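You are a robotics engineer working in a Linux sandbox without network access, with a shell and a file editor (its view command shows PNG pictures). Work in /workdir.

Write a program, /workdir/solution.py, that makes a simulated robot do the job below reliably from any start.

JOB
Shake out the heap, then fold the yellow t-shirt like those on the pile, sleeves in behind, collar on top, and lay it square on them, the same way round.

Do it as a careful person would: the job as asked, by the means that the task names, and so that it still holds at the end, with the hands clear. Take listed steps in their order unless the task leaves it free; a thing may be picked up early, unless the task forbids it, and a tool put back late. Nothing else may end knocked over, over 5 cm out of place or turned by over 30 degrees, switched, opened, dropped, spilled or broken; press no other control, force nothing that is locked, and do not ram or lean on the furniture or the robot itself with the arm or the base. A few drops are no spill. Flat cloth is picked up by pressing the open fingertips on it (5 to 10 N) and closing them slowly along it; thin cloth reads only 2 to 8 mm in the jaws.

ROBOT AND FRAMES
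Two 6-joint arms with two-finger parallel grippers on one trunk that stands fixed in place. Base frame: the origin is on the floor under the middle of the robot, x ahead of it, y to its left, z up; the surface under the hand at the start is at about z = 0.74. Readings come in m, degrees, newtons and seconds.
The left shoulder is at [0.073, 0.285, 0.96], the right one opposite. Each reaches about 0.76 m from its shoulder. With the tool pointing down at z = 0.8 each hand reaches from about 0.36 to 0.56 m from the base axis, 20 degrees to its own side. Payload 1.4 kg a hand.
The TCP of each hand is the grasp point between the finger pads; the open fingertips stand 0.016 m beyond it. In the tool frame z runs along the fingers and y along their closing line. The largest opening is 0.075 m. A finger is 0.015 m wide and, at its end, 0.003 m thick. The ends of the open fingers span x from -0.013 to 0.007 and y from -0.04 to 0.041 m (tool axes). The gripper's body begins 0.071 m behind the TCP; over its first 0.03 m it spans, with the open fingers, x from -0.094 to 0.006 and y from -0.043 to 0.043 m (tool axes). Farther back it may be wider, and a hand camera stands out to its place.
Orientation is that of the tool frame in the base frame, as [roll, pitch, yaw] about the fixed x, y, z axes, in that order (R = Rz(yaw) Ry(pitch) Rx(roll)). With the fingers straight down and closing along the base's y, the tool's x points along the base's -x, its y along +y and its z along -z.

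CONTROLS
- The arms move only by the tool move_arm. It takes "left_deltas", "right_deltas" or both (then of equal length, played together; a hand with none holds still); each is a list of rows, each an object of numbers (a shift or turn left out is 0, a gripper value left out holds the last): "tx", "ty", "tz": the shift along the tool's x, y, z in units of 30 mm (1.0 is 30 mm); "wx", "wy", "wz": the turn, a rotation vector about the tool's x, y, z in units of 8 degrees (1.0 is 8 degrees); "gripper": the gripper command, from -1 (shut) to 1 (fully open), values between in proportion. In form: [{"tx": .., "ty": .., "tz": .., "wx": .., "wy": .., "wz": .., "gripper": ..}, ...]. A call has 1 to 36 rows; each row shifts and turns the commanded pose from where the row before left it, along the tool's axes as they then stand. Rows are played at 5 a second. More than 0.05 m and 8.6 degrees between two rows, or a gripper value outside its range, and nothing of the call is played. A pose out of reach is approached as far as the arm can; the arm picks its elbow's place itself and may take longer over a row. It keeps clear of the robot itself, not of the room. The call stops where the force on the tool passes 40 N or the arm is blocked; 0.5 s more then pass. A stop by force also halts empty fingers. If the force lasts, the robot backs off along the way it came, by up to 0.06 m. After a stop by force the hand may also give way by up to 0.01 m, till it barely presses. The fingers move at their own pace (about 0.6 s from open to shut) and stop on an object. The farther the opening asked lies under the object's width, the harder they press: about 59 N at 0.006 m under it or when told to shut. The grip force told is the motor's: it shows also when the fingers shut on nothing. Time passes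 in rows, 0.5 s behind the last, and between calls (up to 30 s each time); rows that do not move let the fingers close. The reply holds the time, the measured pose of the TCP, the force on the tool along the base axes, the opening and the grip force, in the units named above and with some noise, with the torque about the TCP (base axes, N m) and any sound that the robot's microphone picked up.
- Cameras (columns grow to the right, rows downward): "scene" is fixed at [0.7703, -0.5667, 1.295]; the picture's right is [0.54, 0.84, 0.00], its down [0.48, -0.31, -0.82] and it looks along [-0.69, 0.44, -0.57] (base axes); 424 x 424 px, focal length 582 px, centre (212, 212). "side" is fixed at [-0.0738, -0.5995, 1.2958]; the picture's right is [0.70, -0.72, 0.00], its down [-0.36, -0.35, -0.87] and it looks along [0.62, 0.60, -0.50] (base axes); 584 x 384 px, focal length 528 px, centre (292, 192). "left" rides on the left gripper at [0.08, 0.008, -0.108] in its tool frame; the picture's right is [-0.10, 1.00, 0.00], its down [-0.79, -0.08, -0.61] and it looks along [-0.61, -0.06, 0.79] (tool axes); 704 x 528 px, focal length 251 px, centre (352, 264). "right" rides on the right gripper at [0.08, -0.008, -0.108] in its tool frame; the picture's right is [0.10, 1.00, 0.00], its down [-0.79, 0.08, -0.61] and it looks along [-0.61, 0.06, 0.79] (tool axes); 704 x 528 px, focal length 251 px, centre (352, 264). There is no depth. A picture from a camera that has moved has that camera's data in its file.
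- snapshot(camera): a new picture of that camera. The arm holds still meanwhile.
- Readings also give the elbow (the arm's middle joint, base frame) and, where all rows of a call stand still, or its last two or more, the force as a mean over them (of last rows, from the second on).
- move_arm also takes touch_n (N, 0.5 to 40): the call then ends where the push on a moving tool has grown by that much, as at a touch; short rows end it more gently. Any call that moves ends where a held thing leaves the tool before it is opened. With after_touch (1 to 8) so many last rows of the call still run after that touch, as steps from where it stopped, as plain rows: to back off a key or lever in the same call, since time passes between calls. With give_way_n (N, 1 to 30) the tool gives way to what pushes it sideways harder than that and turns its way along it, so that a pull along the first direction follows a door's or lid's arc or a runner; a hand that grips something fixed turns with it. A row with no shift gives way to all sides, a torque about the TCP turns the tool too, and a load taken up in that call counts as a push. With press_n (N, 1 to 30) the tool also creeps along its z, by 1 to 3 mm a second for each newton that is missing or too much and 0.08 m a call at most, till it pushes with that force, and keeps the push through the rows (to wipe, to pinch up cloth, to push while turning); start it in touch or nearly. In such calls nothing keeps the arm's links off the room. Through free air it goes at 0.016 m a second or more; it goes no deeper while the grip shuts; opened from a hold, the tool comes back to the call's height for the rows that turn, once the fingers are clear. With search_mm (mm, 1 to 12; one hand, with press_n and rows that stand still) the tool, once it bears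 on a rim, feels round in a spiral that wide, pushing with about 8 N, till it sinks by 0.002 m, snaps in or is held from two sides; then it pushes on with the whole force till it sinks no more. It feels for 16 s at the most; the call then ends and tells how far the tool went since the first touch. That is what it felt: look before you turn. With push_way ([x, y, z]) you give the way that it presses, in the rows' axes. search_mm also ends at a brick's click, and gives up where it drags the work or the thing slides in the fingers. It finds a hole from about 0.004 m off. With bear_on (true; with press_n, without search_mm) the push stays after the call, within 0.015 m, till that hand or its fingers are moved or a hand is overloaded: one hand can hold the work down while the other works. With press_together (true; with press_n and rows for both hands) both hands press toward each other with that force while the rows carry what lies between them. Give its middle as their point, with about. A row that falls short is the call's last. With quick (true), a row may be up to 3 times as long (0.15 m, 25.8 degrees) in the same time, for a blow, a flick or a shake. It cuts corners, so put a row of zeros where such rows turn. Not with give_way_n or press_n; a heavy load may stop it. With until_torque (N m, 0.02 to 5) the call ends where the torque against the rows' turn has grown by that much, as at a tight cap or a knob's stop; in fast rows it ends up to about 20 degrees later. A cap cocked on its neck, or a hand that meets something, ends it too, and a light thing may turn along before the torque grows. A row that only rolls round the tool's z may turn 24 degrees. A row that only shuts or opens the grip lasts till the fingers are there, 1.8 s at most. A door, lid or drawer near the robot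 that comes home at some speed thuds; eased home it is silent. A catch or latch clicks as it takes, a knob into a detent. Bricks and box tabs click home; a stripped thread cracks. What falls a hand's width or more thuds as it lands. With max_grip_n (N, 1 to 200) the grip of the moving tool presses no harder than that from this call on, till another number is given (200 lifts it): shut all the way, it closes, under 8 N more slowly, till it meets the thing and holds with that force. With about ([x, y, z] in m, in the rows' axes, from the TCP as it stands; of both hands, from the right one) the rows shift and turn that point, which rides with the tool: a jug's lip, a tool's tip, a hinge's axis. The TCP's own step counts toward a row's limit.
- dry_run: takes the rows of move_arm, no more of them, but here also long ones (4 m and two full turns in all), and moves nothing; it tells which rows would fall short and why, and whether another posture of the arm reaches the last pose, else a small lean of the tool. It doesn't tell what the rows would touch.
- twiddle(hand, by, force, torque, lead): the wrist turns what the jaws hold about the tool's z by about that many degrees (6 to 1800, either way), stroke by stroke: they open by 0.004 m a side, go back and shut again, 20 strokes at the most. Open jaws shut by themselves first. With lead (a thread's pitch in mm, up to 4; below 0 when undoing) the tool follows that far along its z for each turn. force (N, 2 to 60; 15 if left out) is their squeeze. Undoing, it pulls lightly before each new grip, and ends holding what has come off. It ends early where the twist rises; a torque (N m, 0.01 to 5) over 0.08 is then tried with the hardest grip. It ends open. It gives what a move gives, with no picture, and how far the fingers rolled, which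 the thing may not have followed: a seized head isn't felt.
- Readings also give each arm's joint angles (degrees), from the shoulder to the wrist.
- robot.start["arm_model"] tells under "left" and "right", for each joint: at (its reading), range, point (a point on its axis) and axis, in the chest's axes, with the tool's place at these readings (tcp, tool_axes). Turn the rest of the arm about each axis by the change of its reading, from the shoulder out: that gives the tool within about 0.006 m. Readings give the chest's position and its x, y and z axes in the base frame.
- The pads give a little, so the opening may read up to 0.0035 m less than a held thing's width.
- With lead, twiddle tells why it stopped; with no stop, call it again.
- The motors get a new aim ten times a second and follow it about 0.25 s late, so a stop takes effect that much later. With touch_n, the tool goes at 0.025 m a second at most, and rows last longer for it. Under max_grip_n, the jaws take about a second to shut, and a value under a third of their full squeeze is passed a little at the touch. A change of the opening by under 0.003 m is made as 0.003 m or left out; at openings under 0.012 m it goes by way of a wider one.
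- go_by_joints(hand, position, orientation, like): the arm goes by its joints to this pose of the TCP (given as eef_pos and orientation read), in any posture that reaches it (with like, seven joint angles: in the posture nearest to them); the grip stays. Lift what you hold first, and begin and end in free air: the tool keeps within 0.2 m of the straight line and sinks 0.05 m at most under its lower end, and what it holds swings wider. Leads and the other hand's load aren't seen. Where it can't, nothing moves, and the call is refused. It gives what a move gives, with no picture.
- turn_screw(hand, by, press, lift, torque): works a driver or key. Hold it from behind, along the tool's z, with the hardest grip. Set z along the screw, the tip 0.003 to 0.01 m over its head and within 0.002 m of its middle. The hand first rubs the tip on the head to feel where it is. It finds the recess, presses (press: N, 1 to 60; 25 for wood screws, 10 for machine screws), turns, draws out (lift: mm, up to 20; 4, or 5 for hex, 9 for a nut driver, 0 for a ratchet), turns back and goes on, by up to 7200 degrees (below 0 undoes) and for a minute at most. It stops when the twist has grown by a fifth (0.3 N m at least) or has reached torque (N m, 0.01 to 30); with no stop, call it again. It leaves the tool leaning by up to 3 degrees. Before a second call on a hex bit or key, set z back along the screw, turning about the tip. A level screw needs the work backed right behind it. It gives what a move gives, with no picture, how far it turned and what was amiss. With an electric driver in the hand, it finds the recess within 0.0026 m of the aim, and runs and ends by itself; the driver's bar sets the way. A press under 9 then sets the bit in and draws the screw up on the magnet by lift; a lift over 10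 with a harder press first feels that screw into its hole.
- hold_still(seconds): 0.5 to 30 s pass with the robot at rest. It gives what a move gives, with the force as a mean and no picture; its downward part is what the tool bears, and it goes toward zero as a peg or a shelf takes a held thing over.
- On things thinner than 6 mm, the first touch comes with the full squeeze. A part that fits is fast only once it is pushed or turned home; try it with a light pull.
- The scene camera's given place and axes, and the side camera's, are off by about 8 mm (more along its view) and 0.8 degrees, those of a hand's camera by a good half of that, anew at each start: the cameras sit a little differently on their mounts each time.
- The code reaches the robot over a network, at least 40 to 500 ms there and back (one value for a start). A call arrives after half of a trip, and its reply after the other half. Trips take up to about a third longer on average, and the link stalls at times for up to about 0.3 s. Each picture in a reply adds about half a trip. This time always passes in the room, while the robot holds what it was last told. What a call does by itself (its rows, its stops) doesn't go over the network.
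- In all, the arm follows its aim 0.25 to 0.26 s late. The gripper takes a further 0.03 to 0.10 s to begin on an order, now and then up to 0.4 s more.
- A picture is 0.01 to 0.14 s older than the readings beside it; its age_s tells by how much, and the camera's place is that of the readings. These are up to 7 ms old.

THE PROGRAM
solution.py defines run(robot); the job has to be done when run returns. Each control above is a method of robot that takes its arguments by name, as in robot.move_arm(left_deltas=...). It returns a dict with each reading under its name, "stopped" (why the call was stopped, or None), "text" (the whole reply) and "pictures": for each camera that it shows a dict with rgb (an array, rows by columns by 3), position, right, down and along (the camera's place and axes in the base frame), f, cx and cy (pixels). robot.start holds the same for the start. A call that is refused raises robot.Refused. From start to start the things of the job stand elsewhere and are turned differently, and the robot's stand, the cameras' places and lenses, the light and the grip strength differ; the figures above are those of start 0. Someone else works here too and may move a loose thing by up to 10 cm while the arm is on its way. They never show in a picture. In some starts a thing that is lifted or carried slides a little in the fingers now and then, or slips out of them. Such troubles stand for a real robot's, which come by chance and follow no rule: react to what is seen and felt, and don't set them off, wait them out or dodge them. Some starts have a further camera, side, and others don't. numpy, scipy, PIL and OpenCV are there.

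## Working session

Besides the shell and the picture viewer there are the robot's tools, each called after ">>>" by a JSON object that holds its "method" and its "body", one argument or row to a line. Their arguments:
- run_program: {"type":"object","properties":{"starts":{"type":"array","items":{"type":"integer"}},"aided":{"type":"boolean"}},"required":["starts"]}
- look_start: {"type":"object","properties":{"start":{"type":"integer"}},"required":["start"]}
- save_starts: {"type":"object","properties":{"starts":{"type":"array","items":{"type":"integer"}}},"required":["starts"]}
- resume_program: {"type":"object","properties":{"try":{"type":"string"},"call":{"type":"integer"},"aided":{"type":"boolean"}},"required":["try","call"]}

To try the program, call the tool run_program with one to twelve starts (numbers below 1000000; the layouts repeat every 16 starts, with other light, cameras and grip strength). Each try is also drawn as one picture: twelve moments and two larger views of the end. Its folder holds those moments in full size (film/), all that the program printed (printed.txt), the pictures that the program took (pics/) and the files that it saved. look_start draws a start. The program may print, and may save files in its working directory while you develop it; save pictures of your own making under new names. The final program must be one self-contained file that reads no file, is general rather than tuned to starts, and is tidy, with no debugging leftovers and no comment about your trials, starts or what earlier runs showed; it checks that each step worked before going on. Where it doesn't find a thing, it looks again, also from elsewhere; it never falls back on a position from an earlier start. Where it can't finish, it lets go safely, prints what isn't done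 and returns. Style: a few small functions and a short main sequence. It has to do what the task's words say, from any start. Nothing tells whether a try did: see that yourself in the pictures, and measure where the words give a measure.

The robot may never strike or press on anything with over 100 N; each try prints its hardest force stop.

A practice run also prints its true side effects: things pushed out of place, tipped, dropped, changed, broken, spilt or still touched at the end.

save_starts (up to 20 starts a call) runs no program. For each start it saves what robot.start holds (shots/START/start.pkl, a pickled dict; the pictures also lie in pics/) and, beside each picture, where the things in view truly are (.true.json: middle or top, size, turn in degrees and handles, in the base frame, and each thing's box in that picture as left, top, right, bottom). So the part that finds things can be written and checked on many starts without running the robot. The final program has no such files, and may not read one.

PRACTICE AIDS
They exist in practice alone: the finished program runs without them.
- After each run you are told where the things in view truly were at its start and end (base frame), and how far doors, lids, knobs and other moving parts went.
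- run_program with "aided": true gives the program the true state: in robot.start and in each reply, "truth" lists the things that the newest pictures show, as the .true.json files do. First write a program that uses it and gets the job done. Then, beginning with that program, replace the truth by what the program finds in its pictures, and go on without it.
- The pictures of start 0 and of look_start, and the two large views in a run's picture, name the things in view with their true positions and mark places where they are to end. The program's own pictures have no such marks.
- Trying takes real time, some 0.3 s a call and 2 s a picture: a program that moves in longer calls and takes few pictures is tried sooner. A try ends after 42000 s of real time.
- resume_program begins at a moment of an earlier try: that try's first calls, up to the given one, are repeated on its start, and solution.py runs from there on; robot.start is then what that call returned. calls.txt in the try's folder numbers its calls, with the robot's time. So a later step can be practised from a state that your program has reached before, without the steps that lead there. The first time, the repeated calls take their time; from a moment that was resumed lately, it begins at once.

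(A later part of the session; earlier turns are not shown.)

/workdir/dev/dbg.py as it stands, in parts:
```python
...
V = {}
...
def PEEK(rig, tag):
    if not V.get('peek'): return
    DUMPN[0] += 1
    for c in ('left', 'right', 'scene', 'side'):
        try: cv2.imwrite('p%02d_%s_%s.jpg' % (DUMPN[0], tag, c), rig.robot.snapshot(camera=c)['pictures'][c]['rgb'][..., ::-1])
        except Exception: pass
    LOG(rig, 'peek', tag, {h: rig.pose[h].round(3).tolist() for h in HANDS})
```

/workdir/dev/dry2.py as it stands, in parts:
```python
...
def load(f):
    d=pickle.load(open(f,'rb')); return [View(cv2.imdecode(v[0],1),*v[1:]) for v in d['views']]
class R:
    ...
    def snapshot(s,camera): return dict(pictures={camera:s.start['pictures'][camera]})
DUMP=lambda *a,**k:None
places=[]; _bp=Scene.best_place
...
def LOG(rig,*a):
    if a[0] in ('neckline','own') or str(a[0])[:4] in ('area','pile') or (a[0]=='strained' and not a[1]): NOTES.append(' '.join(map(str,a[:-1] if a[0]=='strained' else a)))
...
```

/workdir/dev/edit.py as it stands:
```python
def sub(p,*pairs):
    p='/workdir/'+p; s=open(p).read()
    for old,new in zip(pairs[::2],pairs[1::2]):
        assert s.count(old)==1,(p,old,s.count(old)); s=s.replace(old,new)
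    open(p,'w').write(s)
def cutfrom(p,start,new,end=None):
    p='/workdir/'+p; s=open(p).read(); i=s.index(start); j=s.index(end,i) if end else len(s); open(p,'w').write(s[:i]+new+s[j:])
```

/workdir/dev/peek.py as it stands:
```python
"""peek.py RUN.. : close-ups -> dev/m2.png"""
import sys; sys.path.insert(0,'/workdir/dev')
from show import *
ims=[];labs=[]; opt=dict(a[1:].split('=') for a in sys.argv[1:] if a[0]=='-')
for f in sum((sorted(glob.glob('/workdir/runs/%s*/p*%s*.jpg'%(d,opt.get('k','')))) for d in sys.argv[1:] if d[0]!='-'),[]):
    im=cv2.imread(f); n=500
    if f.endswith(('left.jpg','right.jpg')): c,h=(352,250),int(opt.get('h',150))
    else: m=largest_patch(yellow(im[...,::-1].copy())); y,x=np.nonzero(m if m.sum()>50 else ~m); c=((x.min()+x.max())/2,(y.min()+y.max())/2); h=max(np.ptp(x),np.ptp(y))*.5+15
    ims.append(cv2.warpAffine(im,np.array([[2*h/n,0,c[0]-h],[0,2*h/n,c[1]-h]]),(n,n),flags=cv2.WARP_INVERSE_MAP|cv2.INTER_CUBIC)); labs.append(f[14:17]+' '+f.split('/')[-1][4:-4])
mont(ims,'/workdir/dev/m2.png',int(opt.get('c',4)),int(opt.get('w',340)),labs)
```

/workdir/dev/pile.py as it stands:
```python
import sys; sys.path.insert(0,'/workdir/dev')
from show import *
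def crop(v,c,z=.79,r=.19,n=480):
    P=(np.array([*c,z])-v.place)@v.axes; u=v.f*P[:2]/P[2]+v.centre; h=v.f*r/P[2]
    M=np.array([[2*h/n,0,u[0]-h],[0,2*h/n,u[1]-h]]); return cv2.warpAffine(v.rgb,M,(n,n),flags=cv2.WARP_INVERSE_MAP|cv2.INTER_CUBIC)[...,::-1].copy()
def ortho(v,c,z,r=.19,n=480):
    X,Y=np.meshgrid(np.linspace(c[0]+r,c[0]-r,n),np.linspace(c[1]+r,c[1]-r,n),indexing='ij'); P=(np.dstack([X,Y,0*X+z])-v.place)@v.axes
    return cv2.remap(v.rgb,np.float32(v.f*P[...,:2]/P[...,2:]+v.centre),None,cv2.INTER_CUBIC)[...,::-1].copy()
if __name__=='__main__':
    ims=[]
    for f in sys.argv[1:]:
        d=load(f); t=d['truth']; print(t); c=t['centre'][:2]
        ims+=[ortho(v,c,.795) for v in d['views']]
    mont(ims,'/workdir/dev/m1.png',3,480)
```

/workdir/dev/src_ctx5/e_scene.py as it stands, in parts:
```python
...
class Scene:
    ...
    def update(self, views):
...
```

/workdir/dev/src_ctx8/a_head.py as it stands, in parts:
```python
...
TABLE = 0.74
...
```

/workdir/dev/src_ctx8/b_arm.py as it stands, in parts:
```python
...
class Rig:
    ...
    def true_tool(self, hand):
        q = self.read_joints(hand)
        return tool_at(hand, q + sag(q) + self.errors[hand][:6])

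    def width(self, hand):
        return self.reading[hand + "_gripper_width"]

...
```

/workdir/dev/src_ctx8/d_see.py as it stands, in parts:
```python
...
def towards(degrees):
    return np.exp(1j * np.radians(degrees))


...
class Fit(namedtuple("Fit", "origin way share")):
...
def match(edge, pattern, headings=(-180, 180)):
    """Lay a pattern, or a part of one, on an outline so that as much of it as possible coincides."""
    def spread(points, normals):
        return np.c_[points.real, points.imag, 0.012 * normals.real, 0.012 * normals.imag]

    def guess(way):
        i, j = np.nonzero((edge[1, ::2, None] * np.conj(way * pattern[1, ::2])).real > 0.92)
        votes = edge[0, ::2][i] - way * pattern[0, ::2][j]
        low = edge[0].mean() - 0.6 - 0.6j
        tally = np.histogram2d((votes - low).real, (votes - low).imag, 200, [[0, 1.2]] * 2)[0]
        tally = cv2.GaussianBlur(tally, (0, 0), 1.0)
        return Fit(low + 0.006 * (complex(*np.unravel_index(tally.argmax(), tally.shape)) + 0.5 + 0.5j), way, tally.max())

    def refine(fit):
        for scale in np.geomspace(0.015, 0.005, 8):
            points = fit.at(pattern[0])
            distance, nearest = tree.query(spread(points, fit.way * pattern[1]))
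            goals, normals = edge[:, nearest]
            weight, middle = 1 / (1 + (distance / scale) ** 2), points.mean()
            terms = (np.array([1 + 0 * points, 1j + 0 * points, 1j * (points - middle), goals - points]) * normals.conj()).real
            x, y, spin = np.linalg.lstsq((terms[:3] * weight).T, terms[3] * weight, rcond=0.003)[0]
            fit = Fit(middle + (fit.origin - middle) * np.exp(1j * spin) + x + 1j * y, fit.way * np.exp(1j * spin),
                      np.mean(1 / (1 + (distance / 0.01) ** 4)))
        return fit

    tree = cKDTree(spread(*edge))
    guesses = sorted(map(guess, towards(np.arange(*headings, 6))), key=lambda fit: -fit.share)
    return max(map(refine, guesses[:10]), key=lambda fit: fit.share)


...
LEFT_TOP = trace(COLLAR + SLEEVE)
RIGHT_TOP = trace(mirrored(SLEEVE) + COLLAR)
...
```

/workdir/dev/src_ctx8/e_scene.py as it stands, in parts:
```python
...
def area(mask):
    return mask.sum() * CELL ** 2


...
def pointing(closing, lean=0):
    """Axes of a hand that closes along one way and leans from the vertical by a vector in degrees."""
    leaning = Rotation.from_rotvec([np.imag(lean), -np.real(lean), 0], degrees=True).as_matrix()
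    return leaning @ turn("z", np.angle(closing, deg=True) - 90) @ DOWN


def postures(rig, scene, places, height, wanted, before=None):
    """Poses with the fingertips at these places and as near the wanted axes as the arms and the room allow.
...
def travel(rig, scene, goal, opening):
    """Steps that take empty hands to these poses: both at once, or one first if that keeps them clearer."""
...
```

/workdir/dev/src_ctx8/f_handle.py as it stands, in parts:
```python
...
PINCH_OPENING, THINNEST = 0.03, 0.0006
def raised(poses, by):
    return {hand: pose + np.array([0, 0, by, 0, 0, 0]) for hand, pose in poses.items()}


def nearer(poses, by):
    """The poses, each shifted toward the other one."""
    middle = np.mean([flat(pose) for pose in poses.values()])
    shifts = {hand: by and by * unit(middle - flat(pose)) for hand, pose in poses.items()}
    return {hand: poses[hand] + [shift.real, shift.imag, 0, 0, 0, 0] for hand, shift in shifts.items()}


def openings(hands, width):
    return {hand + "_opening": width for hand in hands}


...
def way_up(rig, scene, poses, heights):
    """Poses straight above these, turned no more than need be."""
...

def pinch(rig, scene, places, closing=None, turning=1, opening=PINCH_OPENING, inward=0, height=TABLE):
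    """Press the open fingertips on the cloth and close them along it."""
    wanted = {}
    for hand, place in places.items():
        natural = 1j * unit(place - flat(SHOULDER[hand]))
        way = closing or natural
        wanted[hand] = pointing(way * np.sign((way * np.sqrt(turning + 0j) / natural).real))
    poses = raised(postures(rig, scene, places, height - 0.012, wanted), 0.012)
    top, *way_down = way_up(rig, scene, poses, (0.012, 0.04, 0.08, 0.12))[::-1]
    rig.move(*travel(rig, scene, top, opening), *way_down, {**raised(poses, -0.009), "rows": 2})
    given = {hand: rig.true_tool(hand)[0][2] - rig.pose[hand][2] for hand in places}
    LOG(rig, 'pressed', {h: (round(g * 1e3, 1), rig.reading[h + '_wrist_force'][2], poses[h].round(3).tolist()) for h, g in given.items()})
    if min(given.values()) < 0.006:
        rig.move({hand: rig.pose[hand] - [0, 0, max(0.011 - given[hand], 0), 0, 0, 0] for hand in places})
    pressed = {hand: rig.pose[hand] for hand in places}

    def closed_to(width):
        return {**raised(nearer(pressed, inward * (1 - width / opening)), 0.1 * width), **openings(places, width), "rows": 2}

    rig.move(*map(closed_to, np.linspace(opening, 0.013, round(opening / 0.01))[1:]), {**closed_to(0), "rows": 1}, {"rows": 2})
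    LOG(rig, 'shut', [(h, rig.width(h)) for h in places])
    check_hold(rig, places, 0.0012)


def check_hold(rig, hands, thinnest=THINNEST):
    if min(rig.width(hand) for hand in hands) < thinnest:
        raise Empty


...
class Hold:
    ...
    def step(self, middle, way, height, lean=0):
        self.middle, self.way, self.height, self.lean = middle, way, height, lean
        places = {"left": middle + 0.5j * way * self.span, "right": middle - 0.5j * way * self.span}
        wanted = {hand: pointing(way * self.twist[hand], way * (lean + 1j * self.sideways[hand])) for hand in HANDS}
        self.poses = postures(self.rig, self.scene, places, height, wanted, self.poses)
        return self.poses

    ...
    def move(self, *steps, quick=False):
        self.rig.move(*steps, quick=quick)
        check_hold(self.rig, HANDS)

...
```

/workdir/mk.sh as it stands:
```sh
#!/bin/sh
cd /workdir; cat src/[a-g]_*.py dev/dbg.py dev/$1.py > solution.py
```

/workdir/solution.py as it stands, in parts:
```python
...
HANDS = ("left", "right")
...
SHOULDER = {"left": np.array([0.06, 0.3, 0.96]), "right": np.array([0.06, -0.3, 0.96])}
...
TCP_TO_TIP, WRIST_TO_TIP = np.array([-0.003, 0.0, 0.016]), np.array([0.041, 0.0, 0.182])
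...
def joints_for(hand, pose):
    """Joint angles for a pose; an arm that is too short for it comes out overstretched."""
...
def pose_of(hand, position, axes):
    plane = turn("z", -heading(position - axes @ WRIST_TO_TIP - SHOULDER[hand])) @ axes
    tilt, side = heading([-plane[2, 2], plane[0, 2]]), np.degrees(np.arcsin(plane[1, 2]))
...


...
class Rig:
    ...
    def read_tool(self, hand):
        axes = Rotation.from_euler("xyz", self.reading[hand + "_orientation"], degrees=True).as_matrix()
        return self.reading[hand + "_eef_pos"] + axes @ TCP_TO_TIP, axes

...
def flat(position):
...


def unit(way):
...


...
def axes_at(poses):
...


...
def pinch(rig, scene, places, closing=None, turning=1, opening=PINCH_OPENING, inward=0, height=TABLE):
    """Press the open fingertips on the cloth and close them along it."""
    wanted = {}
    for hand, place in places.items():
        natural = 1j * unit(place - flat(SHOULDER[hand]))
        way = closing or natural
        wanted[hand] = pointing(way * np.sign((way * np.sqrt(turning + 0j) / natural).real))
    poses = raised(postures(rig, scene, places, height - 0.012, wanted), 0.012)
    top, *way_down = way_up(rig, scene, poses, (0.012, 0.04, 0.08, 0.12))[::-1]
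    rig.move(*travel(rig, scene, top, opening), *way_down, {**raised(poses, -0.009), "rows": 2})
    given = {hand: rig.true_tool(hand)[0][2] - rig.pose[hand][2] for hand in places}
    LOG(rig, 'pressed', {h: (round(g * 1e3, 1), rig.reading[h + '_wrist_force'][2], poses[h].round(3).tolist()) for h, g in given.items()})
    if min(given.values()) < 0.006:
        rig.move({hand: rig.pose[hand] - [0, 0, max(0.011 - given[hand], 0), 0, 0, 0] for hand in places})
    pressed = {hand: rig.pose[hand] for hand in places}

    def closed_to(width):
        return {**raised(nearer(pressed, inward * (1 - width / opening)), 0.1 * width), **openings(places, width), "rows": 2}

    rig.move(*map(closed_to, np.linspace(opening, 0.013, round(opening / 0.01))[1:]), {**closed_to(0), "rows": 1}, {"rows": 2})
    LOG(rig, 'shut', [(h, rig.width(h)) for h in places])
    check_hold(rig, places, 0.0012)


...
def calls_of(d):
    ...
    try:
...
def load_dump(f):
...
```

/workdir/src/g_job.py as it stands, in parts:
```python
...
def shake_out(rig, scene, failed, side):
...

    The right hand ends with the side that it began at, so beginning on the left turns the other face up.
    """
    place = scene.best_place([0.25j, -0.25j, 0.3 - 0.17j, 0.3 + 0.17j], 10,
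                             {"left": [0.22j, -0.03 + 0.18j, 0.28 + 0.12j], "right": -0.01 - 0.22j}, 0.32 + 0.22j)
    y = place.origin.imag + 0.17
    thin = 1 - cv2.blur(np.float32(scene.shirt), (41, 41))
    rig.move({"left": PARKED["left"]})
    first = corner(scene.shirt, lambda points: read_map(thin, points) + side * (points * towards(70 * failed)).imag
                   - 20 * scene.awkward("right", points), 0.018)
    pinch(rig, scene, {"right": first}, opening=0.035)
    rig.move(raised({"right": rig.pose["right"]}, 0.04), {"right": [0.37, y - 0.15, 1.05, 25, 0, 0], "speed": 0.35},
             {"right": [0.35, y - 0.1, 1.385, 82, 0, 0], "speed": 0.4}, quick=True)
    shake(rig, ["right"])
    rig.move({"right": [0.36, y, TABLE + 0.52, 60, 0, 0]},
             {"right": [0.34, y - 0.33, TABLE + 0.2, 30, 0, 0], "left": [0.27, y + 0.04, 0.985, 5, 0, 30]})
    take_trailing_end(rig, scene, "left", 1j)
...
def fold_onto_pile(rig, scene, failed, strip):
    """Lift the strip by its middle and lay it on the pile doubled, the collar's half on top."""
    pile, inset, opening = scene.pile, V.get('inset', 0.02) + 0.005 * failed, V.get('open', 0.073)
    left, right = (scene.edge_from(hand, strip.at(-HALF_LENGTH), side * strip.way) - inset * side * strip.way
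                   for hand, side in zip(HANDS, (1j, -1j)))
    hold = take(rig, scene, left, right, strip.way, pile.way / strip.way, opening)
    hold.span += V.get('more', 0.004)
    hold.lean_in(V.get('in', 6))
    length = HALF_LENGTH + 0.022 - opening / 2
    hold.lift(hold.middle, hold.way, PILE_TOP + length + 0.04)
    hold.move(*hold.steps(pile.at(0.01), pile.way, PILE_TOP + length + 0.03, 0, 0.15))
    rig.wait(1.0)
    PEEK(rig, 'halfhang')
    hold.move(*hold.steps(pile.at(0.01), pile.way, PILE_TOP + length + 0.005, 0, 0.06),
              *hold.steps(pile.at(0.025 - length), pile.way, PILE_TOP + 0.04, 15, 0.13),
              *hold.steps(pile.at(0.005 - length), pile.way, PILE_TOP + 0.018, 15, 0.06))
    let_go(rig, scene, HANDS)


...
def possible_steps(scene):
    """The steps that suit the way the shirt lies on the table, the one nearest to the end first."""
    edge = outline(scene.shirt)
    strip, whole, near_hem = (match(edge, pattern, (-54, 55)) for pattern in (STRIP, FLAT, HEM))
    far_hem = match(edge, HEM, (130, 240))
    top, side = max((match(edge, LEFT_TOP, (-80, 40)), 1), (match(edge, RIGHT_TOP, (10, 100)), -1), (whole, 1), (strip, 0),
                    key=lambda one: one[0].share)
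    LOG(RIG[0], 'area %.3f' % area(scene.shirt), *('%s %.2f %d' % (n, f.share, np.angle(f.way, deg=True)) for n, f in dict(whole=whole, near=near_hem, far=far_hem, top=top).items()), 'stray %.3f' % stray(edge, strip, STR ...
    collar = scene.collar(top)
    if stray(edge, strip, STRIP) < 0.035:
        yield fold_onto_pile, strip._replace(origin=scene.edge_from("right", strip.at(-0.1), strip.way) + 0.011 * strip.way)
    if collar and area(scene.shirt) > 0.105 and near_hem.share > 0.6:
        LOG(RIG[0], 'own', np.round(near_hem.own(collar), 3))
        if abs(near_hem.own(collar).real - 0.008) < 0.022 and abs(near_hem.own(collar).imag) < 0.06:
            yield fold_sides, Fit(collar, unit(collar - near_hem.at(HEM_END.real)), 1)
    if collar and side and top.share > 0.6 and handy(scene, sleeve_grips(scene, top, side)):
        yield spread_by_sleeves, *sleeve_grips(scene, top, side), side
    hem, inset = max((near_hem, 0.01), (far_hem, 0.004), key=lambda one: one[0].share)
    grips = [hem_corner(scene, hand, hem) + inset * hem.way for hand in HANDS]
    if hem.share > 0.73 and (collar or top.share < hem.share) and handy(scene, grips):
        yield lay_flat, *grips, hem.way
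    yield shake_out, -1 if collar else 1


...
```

View /workdir/dev/m1.png

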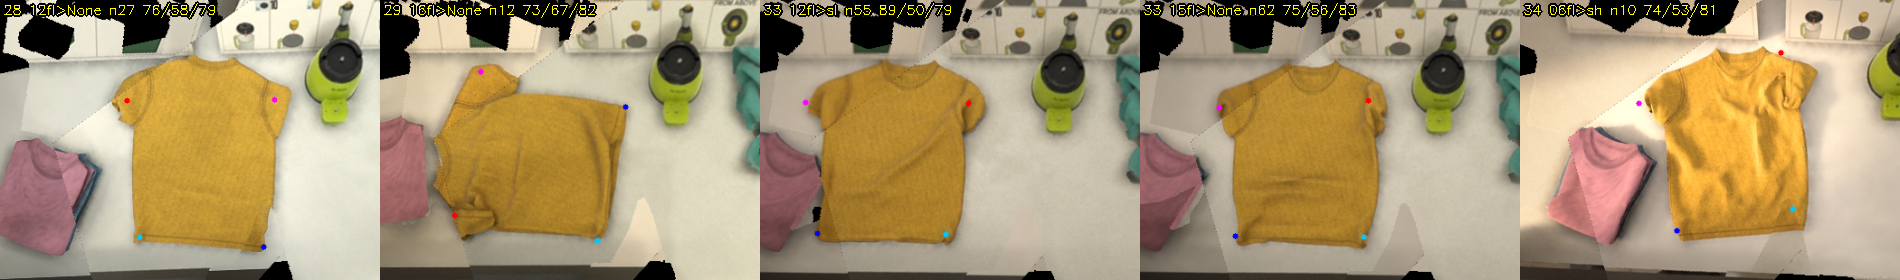

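```bash
cd /workdir && cat > dev/lean.py <<'E'
"""lean.py RUN..: hand leans through op C"""
import sys,os,glob,re,pickle; A=sys.argv[1:]; os.makedirs('/tmp/dry',exist_ok=True); os.chdir('/tmp/dry')
exec(compile(open('/workdir/solution.py').read(),'s','exec'))
for d in sum((sorted(glob.glob('/workdir/runs/%s*'%a)) for a in A),[]):
    C=calls_of(d); txt=open(d+'/log.txt').read(); ms=list(re.finditer(r'(d\d+_after_\S+) call (\d+)',txt))
    for m0,m in zip([None]+ms,ms):
        if 'after_pile' not in m.group(1): continue
        cs=[c for c in C if (int(m0.group(2)) if m0 else 0)<c[0]<int(m.group(2)) and c[1]=='move_arm' and max(c[3][h+'_gripper_width'] for h in HANDS)<.012]; out=[]
        for c in cs:
            P=c[5]; w=unit(flat(P['left'])-flat(P['right']))/1j; ax=axes_at(P)
            out.append('way%4d sp%3d '%(np.angle(w,deg=1),1e3*abs(flat(P['left'])-flat(P['right'])))+' '.join('%s(in%3d fw%3d tw%3d)'%(h[0],s*np.degrees(np.arcsin((flat(ax[h][:,2])/w).imag)),np.degrees(np.arcsin((flat(ax[h][:,2])/w).real)),(np.angle(flat(ax[h][:,1])/w,deg=1)+90)%180-90) for h,s in zip(HANDS,(-1,1))))
        t=load_dump(d+'/'+m.group(1)+'.pkl')['truth']
        print(d[14:],m.group(1)[:3],t and t['size']); print('  '+' | '.join(out[i] for i in (0,-2,-1)))
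E
python3 dev/lean.py 037 038 039 040; python3 - <<'E'
import pickle
print(pickle.load(open('/workdir/runs/040_start36/d11_after_pile.pkl','rb'))['truth'])
import json,glob
print([t for t in (lambda j: j if isinstance(j,list) else j.get('things',j))(json.load(open(glob.glob('/workdir/shots/4/pics/*scene*.true.json')[0]))) if 'pink' in t['name']])
E
```

```text
{'name': 'yellow t-shirt', 'centre': [0.33, 0.046, 0.796], 'corners': [[0.214, -0.01, 0.8], [0.387, -0.084, 0.782], [0.447, 0.127, 0.792], [0.258, 0.144, 0.804]], 'top_z': 0.818, 'own_corners': [[0.442, 0.094, 0.793], [0.406, -0.012, 0.791], [0.371, 0.057, 0.786], [0.395, 0.008, 0.797]], 'lies_open': 0.28, 'neck': [0.433, 0.012, 0.785]}
[{'name': 'folded pink t-shirt', 'centre': [0.341, 0.036, 0.771], 'size': [0.189, 0.229, 0.021], 'yaw': -106.0, 'tilt': 0, 'foot_top_z': [0.761, 0.782], 'box': [105, 198, 232, 287]}]Traceback (most recent call last):
  File "/workdir/dev/lean.py", line 13, in <module>
    print(d[14:],m.group(1)[:3],t and t['size']); print('  '+' | '.join(out[i] for i in (0,-2,-1)))
                                      ~^^^^^^^^
KeyError: 'size'
```

```bash
cd /workdir && sed -i "s/t and t\['size'\]/end=''/" dev/lean.py; python3 dev/lean.py 037 038 039 040
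```

```text
037_start26 d09  way  -9 sp113 l(in 28 fw  5 tw 10) r(in 10 fw  1 tw -8) | way  31 sp117 l(in  8 fw  4 tw 11) r(in  8 fw 30 tw-15) | way  31 sp118 l(in  9 fw  3 tw 12) r(in 10 fw 23 tw -6)
038_start26 d02  way  -9 sp113 l(in 28 fw  5 tw 10) r(in 10 fw  1 tw -8) | way  31 sp117 l(in 32 fw  2 tw 12) r(in 23 fw 26 tw-17) | way  31 sp118 l(in 14 fw  1 tw  9) r(in 16 fw 18 tw -8)
039_start26 d02  way  -9 sp113 l(in 28 fw  5 tw 10) r(in 10 fw  1 tw -8) | way  31 sp117 l(in 53 fw  0 tw  6) r(in 38 fw 22 tw-17) | way  31 sp118 l(in 45 fw-17 tw-19) r(in 35 fw 14 tw-11)
040_start30 d08  way -11 sp137 l(in 29 fw  2 tw  5) r(in  4 fw  1 tw-18) | way -14 sp141 l(in 35 fw  9 tw 12) r(in 18 fw  6 tw-16) | way -14 sp141 l(in 35 fw 13 tw  9) r(in  8 fw  7 tw-20)
040_start31 d09  way  -1 sp131 l(in 36 fw  0 tw  0) r(in  2 fw  0 tw -7) | way -12 sp135 l(in 41 fw  5 tw  5) r(in 17 fw  7 tw-11) | way -12 sp135 l(in 43 fw 10 tw  6) r(in  4 fw -9 tw-11)
040_start32 d08  way -10 sp141 l(in 26 fw  3 tw  7) r(in  8 fw  0 tw -1) | way  21 sp146 l(in 32 fw  0 tw  6) r(in 20 fw 31 tw-17) | way  21 sp145 l(in 32 fw 14 tw 10) r(in 14 fw 14 tw -3)
040_start35 d08  way -10 sp124 l(in 28 fw  8 tw 17) r(in -1 fw  0 tw-32) | way -12 sp128 l(in 34 fw  8 tw 18) r(in 17 fw  9 tw-32) | way -12 sp128 l(in 36 fw 11 tw 17) r(in  4 fw -1 tw-38)
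040_start36 d11  way  -9 sp133 l(in 26 fw  0 tw  0) r(in 18 fw  0 tw -2) | way -15 sp137 l(in 33 fw  9 tw  5) r(in 24 fw  0 tw -1) | way -15 sp137 l(in 31 fw 14 tw  4) r(in 19 fw -1 tw -1)
040_start37 d08  way   2 sp133 l(in 28 fw  3 tw  6) r(in  9 fw  0 tw  0) | way  -3 sp137 l(in 34 fw  6 tw 10) r(in 14 fw 10 tw 11) | way  -3 sp137 l(in 34 fw 13 tw  9) r(in 22 fw  2 tw 26)
040_start38 d08  way -11 sp138 l(in 32 fw  0 tw  0) r(in 11 fw  1 tw -6) | way  -6 sp142 l(in 38 fw  5 tw  4) r(in 26 fw  5 tw -2) | way  -6 sp142 l(in 38 fw 12 tw  5) r(in 15 fw  1 tw -7)
040_start38 d16  way  -8 sp146 l(in 27 fw  0 tw  0) r(in 14 fw  1 tw -5) | way  -6 sp150 l(in 33 fw  6 tw  4) r(in 27 fw  3 tw -1) | way  -6 sp150 l(in 33 fw 12 tw  4) r(in 17 fw  1 tw -5)
```

```bash
cd /workdir && grep "pile stray" runs/040*/log.txt | cut -c10-120; python3 dev/peek.py 038 039 2>&1 | tail -3; cat dev/exp8.py; cat dev/variant.txt
```

```text
start30/log.txt: 312.0  2646 pile stray 0.026 uncovered 0.0000 neck 0.066 (-0.003-0.022j)
start31/log.txt: 323.3  2199 pile stray 0.028 uncovered 0.0000 neck 0.093 (-0.026-0.021j)
start32/log.txt: 335.9  3031 pile stray 0.030 uncovered 0.0000 neck 0.071 (-0.003-0.036j)
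start35/log.txt: 329.0  2448 pile stray 0.020 uncovered 0.0000 neck 0.073 (0.002-0.033j)
start36/log.txt: 399.7  3312 pile stray 0.021 uncovered 0.0000 neck 0.092 (-0.004-0.001j)
start37/log.txt: 304.8  2537 pile stray 0.025 uncovered 0.0000 neck 0.044 (-0.03-0.036j)
start38/log.txt: 300.5  2212 pile stray 0.025 uncovered 0.0000 neck 0.086 (-0.012-0.025j)
start38/log.txt: 602.4  4527 pile stray 0.037 uncovered 0.0000 neck 0.084 (-0.019-0.027j)

def main(rig):
    n = variant(eval(open('/workdir/dev/variant.txt').read()))
    scene = resumed(rig); LOG(rig, V)
    done = [None]
    for k in range(V.get('steps', 1)):
        step = next_step(scene, done)
        if step is None or step[0].__name__ in V.get('not', ('shake_out', 'take_off_pile')): break
        step[0](rig, scene, V.get('failed', 0), *step[1:])
        done.append(step[0]); scene.look(rig); DUMP(rig, 'after_' + NAMES[step[0].__name__], scene.views)
    LOG(rig, next_step(scene, [None]) and 'more')
def run(robot):
    rig = RIG[0] = Rig(Spy(robot))
    try: main(rig)
    except Exception as e:
        LOG(rig, traceback.format_exc()); print(repr(e)[:150])
{38: {'peek':1, 'in':5}, 39: {'peek':1, 'in':25}}
```

View /workdir/dev/m2.png

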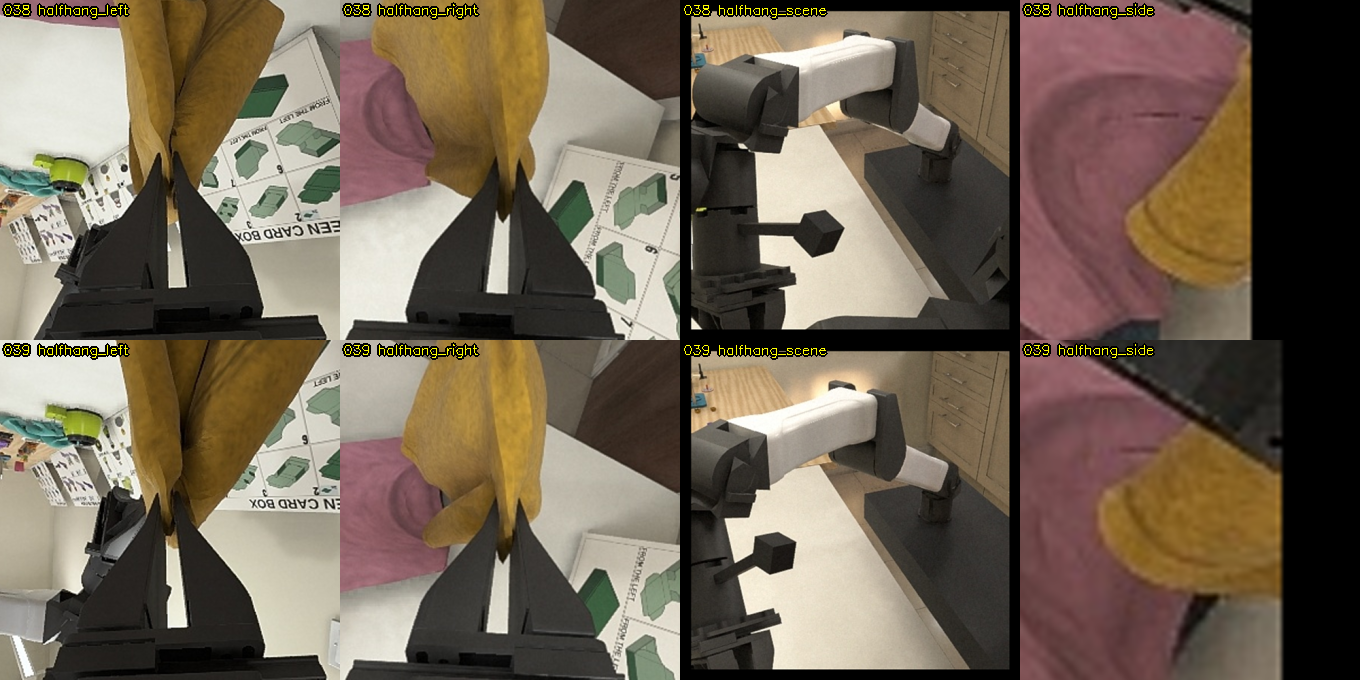

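```bash
cd /workdir && python3 dev/tri.py 026 027 028 029 037 038 039 '-k=sides|pile' -c=4 -w=400; grep -h "{" runs/02[6-9]*/log.txt | grep -v -e pressed -e peek\  | cut -c1-150; python3 - <<'E'
import sys,os,glob,re,pickle; os.chdir('/tmp/dry')
exec(compile(open('/workdir/solution.py').read(),'s','exec'))
for d in sorted(glob.glob('/workdir/runs/03[789]*')+glob.glob('/workdir/runs/040*')):
    C=calls_of(d); txt=open(d+'/log.txt').read(); ms=list(re.finditer(r'(d\d+_after_\S+) call (\d+)',txt))
    for m0,m in zip([None]+ms,ms):
        if 'after_pile' not in m.group(1): continue
        cs=[c for c in C if (int(m0.group(2)) if m0 else 0)<c[0]<int(m.group(2)) and max(c[3][h+'_gripper_width'] for h in HANDS)<.012]
        print(d[14:],m0 and m0.group(2),[['%.1f'%(1e3*c[3][h+'_gripper_width']) for c in cs] for h in HANDS], re.findall(r"\(\((\S+)\), (\S+),",txt[m0.end() if m0 else 0:m.start()]))
E
```

```text
026 22 d02 pile 5.7/6.2 [(111,-107),(123,-102),(109,-90)] ends -227 1 W231 fill0.83 hemz [0.759,0.789] top 0.816
027 22 d02 pile 6.5/6.7 [(120,-106),(114,-101),(101,-92)] ends -223 0 W226 fill0.86 hemz [0.766,0.788] top 0.816
028 22 d02 pile 4.9/6.2 [(111,-107),(107,-100),(93,-93)] ends -220 7 W218 fill0.85 hemz [0.761,0.791] top 0.823
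029 22 d02 pile 6.7/6.5 [(118,-109),(111,-102),(102,-94)] ends -223 3 W227 fill0.85 hemz [0.744,0.796] top 0.817
037 26 d07 sides 3.7/4.1 len 427 way-11 (631,-265) [(81,-67),(77,-75),(72,-80)]
037 26 d09 pile 6.3/7.0 [(105,-94),(100,-94),(89,-87)] ends -221 3 W199 fill0.83 hemz [0.742,0.788] top 0.824
038 26 d02 pile 5.9/6.7 [(94,-91),(88,-89),(79,-85)] ends -217 4 W185 fill0.85 hemz [0.794,0.792] top 0.826
039 26 d02 pile 6.3/7.0 [(100,-75),(87,-72),(74,-74)] ends -218 6 W175 fill0.80 hemz [0.788,0.791] top 0.834
 193.5   923 {'inset': 0.033, 'open': 0.072}
 193.5     6 {'inset': 0.02, 'open': 0.072}
 193.5     6 {'inset': 0.011, 'open': 0.074}
 193.5     5 {'inset': 0.02, 'open': 0.074, 'more': 0.016}
037_start26 64 [['6.3', '6.3', '5.9', '5.9', '5.9'], ['7.0', '6.7', '6.7', '6.7', '6.7']] [('15.8', '2.1'), ('9.7', '7.1')]
038_start26 None [['5.9', '5.2', '5.2', '5.2', '5.2'], ['6.7', '6.7', '6.7', '6.7', '6.7']] [('15.6', '3.1'), ('9.8', '7.3')]
039_start26 None [['6.3', '6.3', '5.9', '5.9', '5.2'], ['7.0', '7.0', '6.7', '6.7', '6.7']] [('15.6', '3.7'), ('10.0', '6.4')]
040_start30 110 [['4.0', '4.0', '4.0', '4.0', '4.0'], ['6.6', '6.6', '6.6', '6.6', '6.6']] [('13.5', '2.7'), ('8.9', '7.3')]
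040_start31 119 [['5.1', '4.8', '4.8', '4.8', '4.8'], ['4.2', '3.9', '3.9', '3.9', '3.9']] [('23.1', '4.4'), ('8.6', '6.4')]
040_start32 117 [['5.7', '5.5', '5.5', '5.5', '5.5'], ['8.0', '8.0', '8.0', '8.0', '7.7']] [('9.0', '1.1'), ('5.5', '5.2')]
040_start35 110 [['6.3', '6.0', '6.0', '6.0', '4.8'], ['7.5', '7.2', '7.2', '7.2', '7.2']] [('18.2', '3.8'), ('8.9', '4.7')]
040_start36 147 [['6.0', '5.6', '5.6', '5.6', '5.6'], ['6.8', '6.8', '6.8', '6.8', '6.8']] [('14.1', '2.7'), ('7.1', '6.7')]
040_start37 109 [['4.9', '4.7', '4.7', '4.7', '3.4'], ['7.0', '7.0', '7.0', '7.0', '6.8']] [('14.2', '2.2'), ('9.3', '7.3')]
040_start38 112 [['5.1', '4.8', '4.8', '4.8', '4.8'], ['6.4', '6.1', '6.1', '6.1', '6.1']] [('12.4', '2.0'), ('5.5', '3.8')]
040_start38 225 [['5.4', '5.4', '5.4', '5.4', '5.4'], ['6.7', '6.7', '6.7', '6.7', '6.7']] [('11.6', '3.1'), ('6.6', '8.1')]
```

View /workdir/dev/m1.png

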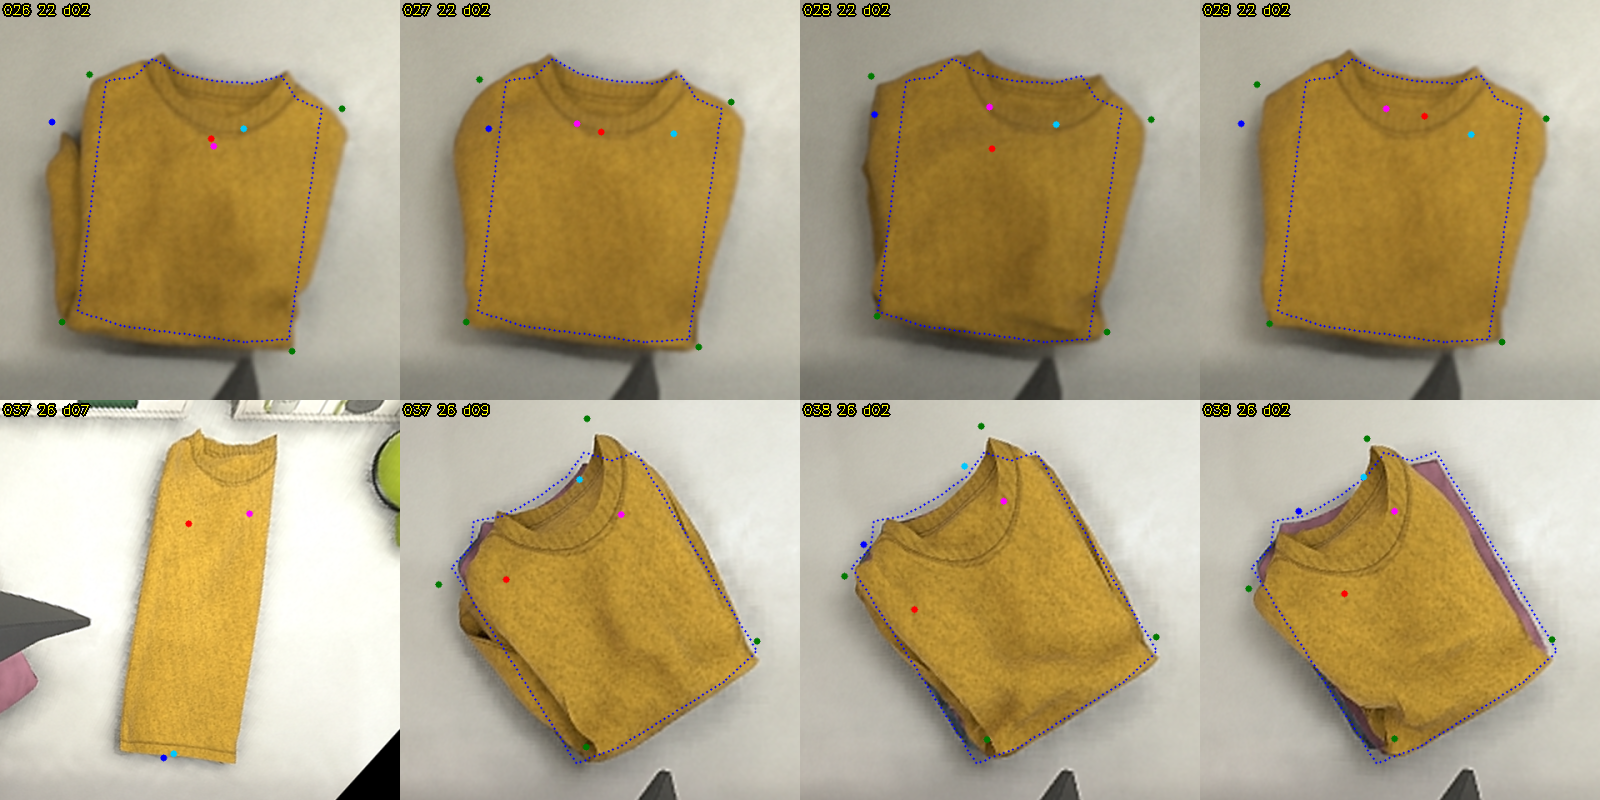

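```bash
cd /workdir && python3 - <<'E'
import sys,os,glob,re,pickle; os.chdir('/tmp/dry')
exec(compile(open('/workdir/solution.py').read(),'s','exec'))
R=[];DQ=[]
for d in sorted(glob.glob('/workdir/runs/025*')+glob.glob('/workdir/runs/040*')):
    C=calls_of(d); L=open(d+'/log.txt').read().splitlines()
    for l in L:
        if 'pressed' not in l: continue
        t=float(l.split()[0]); c=min(C,key=lambda c:abs(c[3]['t']-t)); P=eval(l[l.index('{'):])
        for h,(g,f,p) in P.items():
            A=Rotation.from_euler('xyz',c[3][h+'_orientation'],degrees=True).as_matrix(); pos=c[3][h+'_eef_pos']+A@TCP_TO_TIP
            u=unit(flat(p)-flat(SHOULDER[h])); e=pos-c[4][h][0]
            R.append((abs(flat(p)-flat(SHOULDER[h])),g,f,h=='left',1e3*(flat(e)/u).real,1e3*(flat(e)/u).imag,(flat(c[3][h+'_wrist_force'])/u).real)); DQ.append(joints_for(h,pose_of(h,pos,A))-joints_for(h,pose_of(h,*c[4][h])))
R=np.array(R);DQ=np.array(DQ)
for lo in np.arange(.15,.65,.05):
    s=(R[:,0]>lo)&(R[:,0]<=lo+.05)
    if s.any(): print('r %.2f n %3d left %.1f given %.1f+-%.1f f %.1f+-%.1f f/g %.2f out %.1f+-%.1f side %.1f+-%.1f fout %.1f'%(lo,s.sum(),R[s,3].mean(),R[s,1].mean(),R[s,1].std(),R[s,2].mean(),R[s,2].std(),R[s,2].mean()/R[s,1].mean(),R[s,4].mean(),R[s,4].std(),R[s,5].mean(),R[s,5].std(),R[s,6].mean()),DQ[s].mean(0).round(2))
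E
```

```text
r 0.15 n   7 left 0.0 given 10.3+-2.5 f 9.8+-1.7 f/g 0.95 out 1.4+-1.4 side 0.9+-1.1 fout 0.8 [-0.01 -1.77 -0.63  2.53  0.24 -0.15]
r 0.20 n  29 left 0.0 given 8.8+-2.4 f 9.4+-2.0 f/g 1.06 out 3.4+-3.2 side 0.5+-1.6 fout 0.4 [-0.12 -1.6  -0.46  1.47  0.37 -0.13]
r 0.25 n  48 left 0.0 given 8.1+-2.7 f 9.0+-2.5 f/g 1.11 out 2.2+-1.2 side 0.2+-1.1 fout -0.3 [-0.07 -1.38 -0.46  1.51  0.14 -0.16]
r 0.30 n  43 left 0.2 given 8.3+-3.1 f 6.4+-2.5 f/g 0.77 out 3.0+-1.3 side 0.1+-1.4 fout -0.5 [-0.04 -1.12 -0.58  1.25  0.07 -0.08]
r 0.35 n  45 left 0.1 given 7.3+-2.2 f 4.6+-2.0 f/g 0.62 out 2.6+-1.7 side -0.2+-1.1 fout -0.3 [-0.11 -0.88 -0.45  0.88  0.13 -0.1 ]
r 0.40 n  31 left 0.5 given 8.1+-4.4 f 3.9+-2.8 f/g 0.48 out 2.1+-2.2 side -0.1+-1.6 fout -0.6 [-0.02 -0.84 -0.44  0.88  0.   -0.03]
r 0.45 n  29 left 0.7 given 9.5+-4.1 f 3.3+-1.9 f/g 0.35 out 2.0+-1.1 side 0.2+-1.9 fout -0.9 [ 0.08 -1.1  -0.    0.56 -0.2   0.  ]
r 0.50 n  50 left 0.7 given 9.8+-4.0 f 2.4+-1.6 f/g 0.25 out 2.8+-1.7 side -0.3+-1.8 fout -1.4 [-0.02 -1.12  0.07  0.28 -0.08  0.03]
r 0.55 n  53 left 0.9 given 11.8+-3.7 f 2.2+-1.3 f/g 0.19 out 4.6+-2.4 side -0.1+-2.1 fout -1.6 [ 0.04 -1.17 -0.05 -0.01 -0.16  0.04]
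r 0.60 n  19 left 1.0 given 13.8+-4.1 f 1.8+-0.8 f/g 0.13 out 6.6+-3.5 side 0.6+-2.2 fout -1.0 [ 0.07 -1.31  0.15 -0.61 -0.09 -0.01]
```

```bash
cd /workdir && python3 - <<'E'
exec(open('dev/edit.py').read())
cutfrom('src/f_handle.py','def pinch(rig','''def pressing(rig, hand):
    """The pose at which a hand that touches presses with about 6 N; an arm gives the more, the farther it reaches."""
    pose = rig.pose[hand]
    out = flat(pose) - flat(SHOULDER[hand])
    deeper = np.clip(max(0.009, V.get('press', 0.08) * abs(out) ** 2) - (rig.true_tool(hand)[0][2] - pose[2]), 0, 0.025)
    return pose - deeper * np.array([0.35 * unit(out).real, 0.35 * unit(out).imag, 1, 0, 0, 0])


def pinch(rig, scene, places, closing=None, turning=1, opening=PINCH_OPENING, inward=0, height=TABLE):
    """Press the open fingertips on the cloth and close them along it."""
    wanted = {}
    for hand, place in places.items():
        natural = 1j * unit(place - flat(SHOULDER[hand]))
        way = closing or natural
        wanted[hand] = pointing(way * np.sign((way * np.sqrt(turning + 0j) / natural).real))
    middle = np.mean(list(places.values()))
    closest = {hand: place + (inward and 1.5 * inward * unit(middle - place)) for hand, place in places.items()}
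    poses = nearer(raised(postures(rig, scene, closest, height - 0.012, wanted), 0.012), -1.5 * inward)
    top, *way_down = way_up(rig, scene, poses, (0.012, 0.04, 0.08, 0.12))[::-1]
    rig.move(*travel(rig, scene, top, opening), *way_down, {**raised(poses, -0.009), "rows": 2})
    LOG(rig, 'pressed', {h: (round((rig.true_tool(h)[0][2] - rig.pose[h][2]) * 1e3, 1), rig.reading[h + '_wrist_force'][2], poses[h].round(3).tolist()) for h in places})
    pressed = {hand: pressing(rig, hand) for hand in places}

    def closed_to(width):
        return {**raised(nearer(pressed, inward * (1 - width / opening)), 0.05 * width), **openings(places, width), "rows": 2}

    rig.move(*map(closed_to, np.linspace(opening, 0.013, round(opening / 0.01))), {**closed_to(0), "rows": 1}, {"rows": 2},
             nearer(poses, inward))
    LOG(rig, 'shut', [(h, rig.width(h)) for h in places])
    check_hold(rig, places, 0.0012)


''','def check_hold')
sub('src/d_see.py','''    return max(map(refine, guesses[:10]), key=lambda fit: fit.share)''','''    fits = [fit if abs(fit.way - first.way) < 0.35 else fit._replace(share=0) for first in guesses[:10] for fit in [refine(first)]]
    return max(fits, key=lambda fit: fit.share)''')
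sub('src/g_job.py','+ side * (points * towards(70 * failed)).imag','+ 3 * side * (points * towards(70 * failed)).imag',
'''    top, side = max((match(edge, LEFT_TOP, (-80, 40)), 1), (match(edge, RIGHT_TOP, (10, 100)), -1), (whole, 1), (strip, 0),
                    key=lambda one: one[0].share)''','''    top, side = max((match(edge, LEFT_TOP, (-80, 40)), 1), (match(edge, RIGHT_TOP, (10, 100)), -1), (whole, 1), (strip, 0),
                    key=lambda one: one[0].share + 0.15 * (one[0] is whole and area(scene.shirt) > 0.11))''')
sub('dev/dbg.py',"""    LOG(rig, 'peek', tag, {h: rig.pose[h].round(3).tolist() for h in HANDS})""","""    WHERE(rig, tag, False)
def WHERE(rig, tag, snap=True):
    if snap: rig.robot.snapshot(camera='right')
    l, r = (rig.true_tool(h)[0] for h in HANDS); t = TRUTH[0]; w = unit(flat(l - r)) / 1j
    f = lambda p: (lambda o: '(%d,%d,%d)' % (1e3 * o.real, 1e3 * o.imag, 1e3 * (p[2] - (l + r)[2] / 2)))((flat(p) - flat(l + r) / 2) / w)
    if t: LOG(rig, 'where', tag, 'span %d dz %d' % (1e3 * abs(flat(l - r)), 1e3 * (l - r)[2]), 'neck', f(t['neck']), 'own', *map(f, t['own_corners']))""")
sub('dev/dry2.py',"DUMP=lambda","V.update(eval(os.environ.get('V','{}')))\nDUMP=lambda")
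E
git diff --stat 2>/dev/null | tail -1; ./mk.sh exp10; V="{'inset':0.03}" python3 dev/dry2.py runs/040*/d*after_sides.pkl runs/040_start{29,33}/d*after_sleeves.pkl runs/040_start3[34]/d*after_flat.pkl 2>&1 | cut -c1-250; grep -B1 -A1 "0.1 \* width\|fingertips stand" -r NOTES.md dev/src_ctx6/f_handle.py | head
```

```text
040 30/d07 pile area 0.071 whole 0.40 -2 near 0.52 -12 far 0.47 170 top 0.91 -11 stray 0.020 neckline [0.067 0.034 0.035]  (0.021, 'room0-5', 'call', 2, [0.43, -0.15, 0.71, 21.93, -23.02, -45.42], [0.4, -0.27, 0.72, -0.23, -0.2, 49.67]) 
040 31/d08 pile area 0.068 whole 0.39 -11 near 0.45 -5 far 0.42 -167 top 0.78 -1 stray 0.030 neckline [0.064 0.08  0.076]  (0.018, 'room0-5', 'call', 2, [0.41, -0.17, 0.71, 33.84, -27.23, -35.13], [0.41, -0.29, 0.72, 1.38, 3.67, 75.21]) 
040 32/d07 pile area 0.071 whole 0.42 -8 near 0.55 -10 far 0.51 170 top 0.88 -10 stray 0.014 neckline [0.047 0.078 0.073]  (0.013, 'room0-5', 'call', 2, [0.43, -0.15, 0.71, 21.85, -18.62, -39.75], [0.41, -0.27, 0.72, 1.18, 10.7, -94.32]) 
040 35/d07 pile area 0.066 whole 0.40 -25 near 0.50 -11 far 0.44 173 top 0.86 -10 stray 0.022 neckline [0.059 0.065 0.077]  (0.018, 'room0-5', 'call', 2, [0.43, -0.17, 0.71, 26.5, -34.11, -49.34], [0.41, -0.27, 0.72, 2.1, 2.71, 57.11]) 
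040 36/d10 pile area 0.068 whole 0.41 -13 near 0.48 -9 far 0.48 169 top 0.87 -9 stray 0.014 neckline [0.068 0.093 0.078]  (0.02, 'room0-5', 'call', 2, [0.41, -0.16, 0.71, 26.91, -16.44, -28.2], [0.39, -0.28, 0.72, -0.26, -1.12, 45.81]) 
040 37/d07 pile area 0.069 whole 0.40 0 near 0.50 3 far 0.43 -172 top 0.92 2 stray 0.019 neckline [0.053 0.06  0.056]   
040 38/d07 pile area 0.071 whole 0.41 -18 near 0.53 -13 far 0.72 -101 top 0.89 -11 stray 0.015 neckline [0.082 0.084 0.065]  (0.019, 'room0-5', 'call', 2, [0.43, -0.16, 0.71, 23.41, -20.7, -40.58], [0.41, -0.28, 0.72, -0.72, -1.16, 49.37]) 
040 38/d15 pile area 0.075 whole 0.43 -2 near 0.54 -6 far 0.50 171 top 0.65 -8 stray 0.022 neckline [0.074 0.064 0.054]  (0.018, 'room0-5', 'call', 2, [0.43, -0.15, 0.71, 20.45, -22.98, -47.75], [0.41, -0.28, 0.72, 3.4, 4.83, 55.97]) 
040 29/d05 shake -1 area 0.112 whole 0.61 -7 near 0.92 -9 far 0.62 -174 top 0.61 -7 stray 0.213 neckline [0.042 0.058 0.039] own (-0.071-0.03j)   
040 29/d15 flat area 0.100 whole 0.58 3 near 0.76 1 far 0.59 170 top 0.72 -22 stray 0.215 neckline [0.033 0.017 0.029] cost 0.031  
040 33/d11 flat area 0.100 whole 0.46 -6 near 0.90 2 far 0.63 -174 top 0.59 20 stray 0.216 neckline [0.011 0.01  0.011] cost 0.046  
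040 33/d13 flat area 0.106 whole 0.60 0 near 0.89 -1 far 0.58 -172 top 0.71 -17 stray 0.228 neckline [0.016 0.011 0.013] cost 0.047 (0.022, 'room0-2', 'call', 2, [0.24, 0.01, 0.73, -13.52, -15.09, 46.67], [0.23, -0.25, 0.73, -19.61, 5.64, -15.39]) 
040 33/d12 sleeves 1 area 0.121 whole 0.79 -6 near 0.89 0 far 0.50 -160 top 0.79 -6 stray 0.170 neckline [0.056 0.055 0.054] own (-0.023-0.037j) cost 0.011  
040 33/d15 sleeves 1 area 0.121 whole 0.83 -1 near 0.75 -4 far 0.56 -167 top 0.83 -1 stray 0.201 neckline [0.07  0.057 0.061] own (-0.02+0.007j) cost 0.010  
040 34/d06 sides area 0.121 whole 0.78 1 near 0.74 4 far 0.53 -154 top 0.78 1 stray 0.184 neckline [0.069 0.052 0.066] own (-0.009-0.028j) cost 0.003 (0.013, 'room0-2', 'call', 2, [0.23, -0.2, 0.71, 0.51, -19.06, 89.15], [0.59, -0.19, 0.71, 21.48, -3
dev/src_ctx6/f_handle.py-    def closed_to(width):
dev/src_ctx6/f_handle.py:        return {**raised(pressed, 0.1 * width), **openings(places, width), "rows": 2}
dev/src_ctx6/f_handle.py-
```

```bash
cd /workdir && python3 - <<'E'
exec(open('dev/edit.py').read())
sub('src/g_job.py',"""    PEEK(rig, 'halfhang')
""","""    WHERE(rig, 'halfhang')
    if V.get('try'): TRYHANG(rig, hold)
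""")
open('dev/dbg.py','a').write('''def TRYHANG(rig, hold):
    h0, s0, sw = hold.height, hold.span, dict(hold.sideways)
    def go(tag, dz=0, ds=0, l=0, r=0):
        hold.span = s0 + ds; hold.sideways = dict(left=sw['left'] - l, right=sw['right'] + r)
        hold.move({**hold.step(hold.middle, hold.way, h0 + np.array([dz, -dz]) / 2), 'rows': 3}, {'rows': 2}); WHERE(rig, tag)
    go('dz+15', dz=.015); go('back'); go('l+10', l=10); go('r+10', r=10); go('span-20', ds=-.02); go('back'); hold.height = h0
''')
E
echo "{41: {'inset':0.02}, 42: {'inset':0.03}, 43:{'inset':0.03,'try':1}}" > dev/variant.txt; ./mk.sh exp8; sed -n 107,111p runs/040_start35/calls.txt | cut -c1-100
```

```text
107 264.3 s snapshot
108 264.8 s snapshot
109 272.2 s move_arm
110 272.6 s snapshot
111 281.6 s move_arm
```

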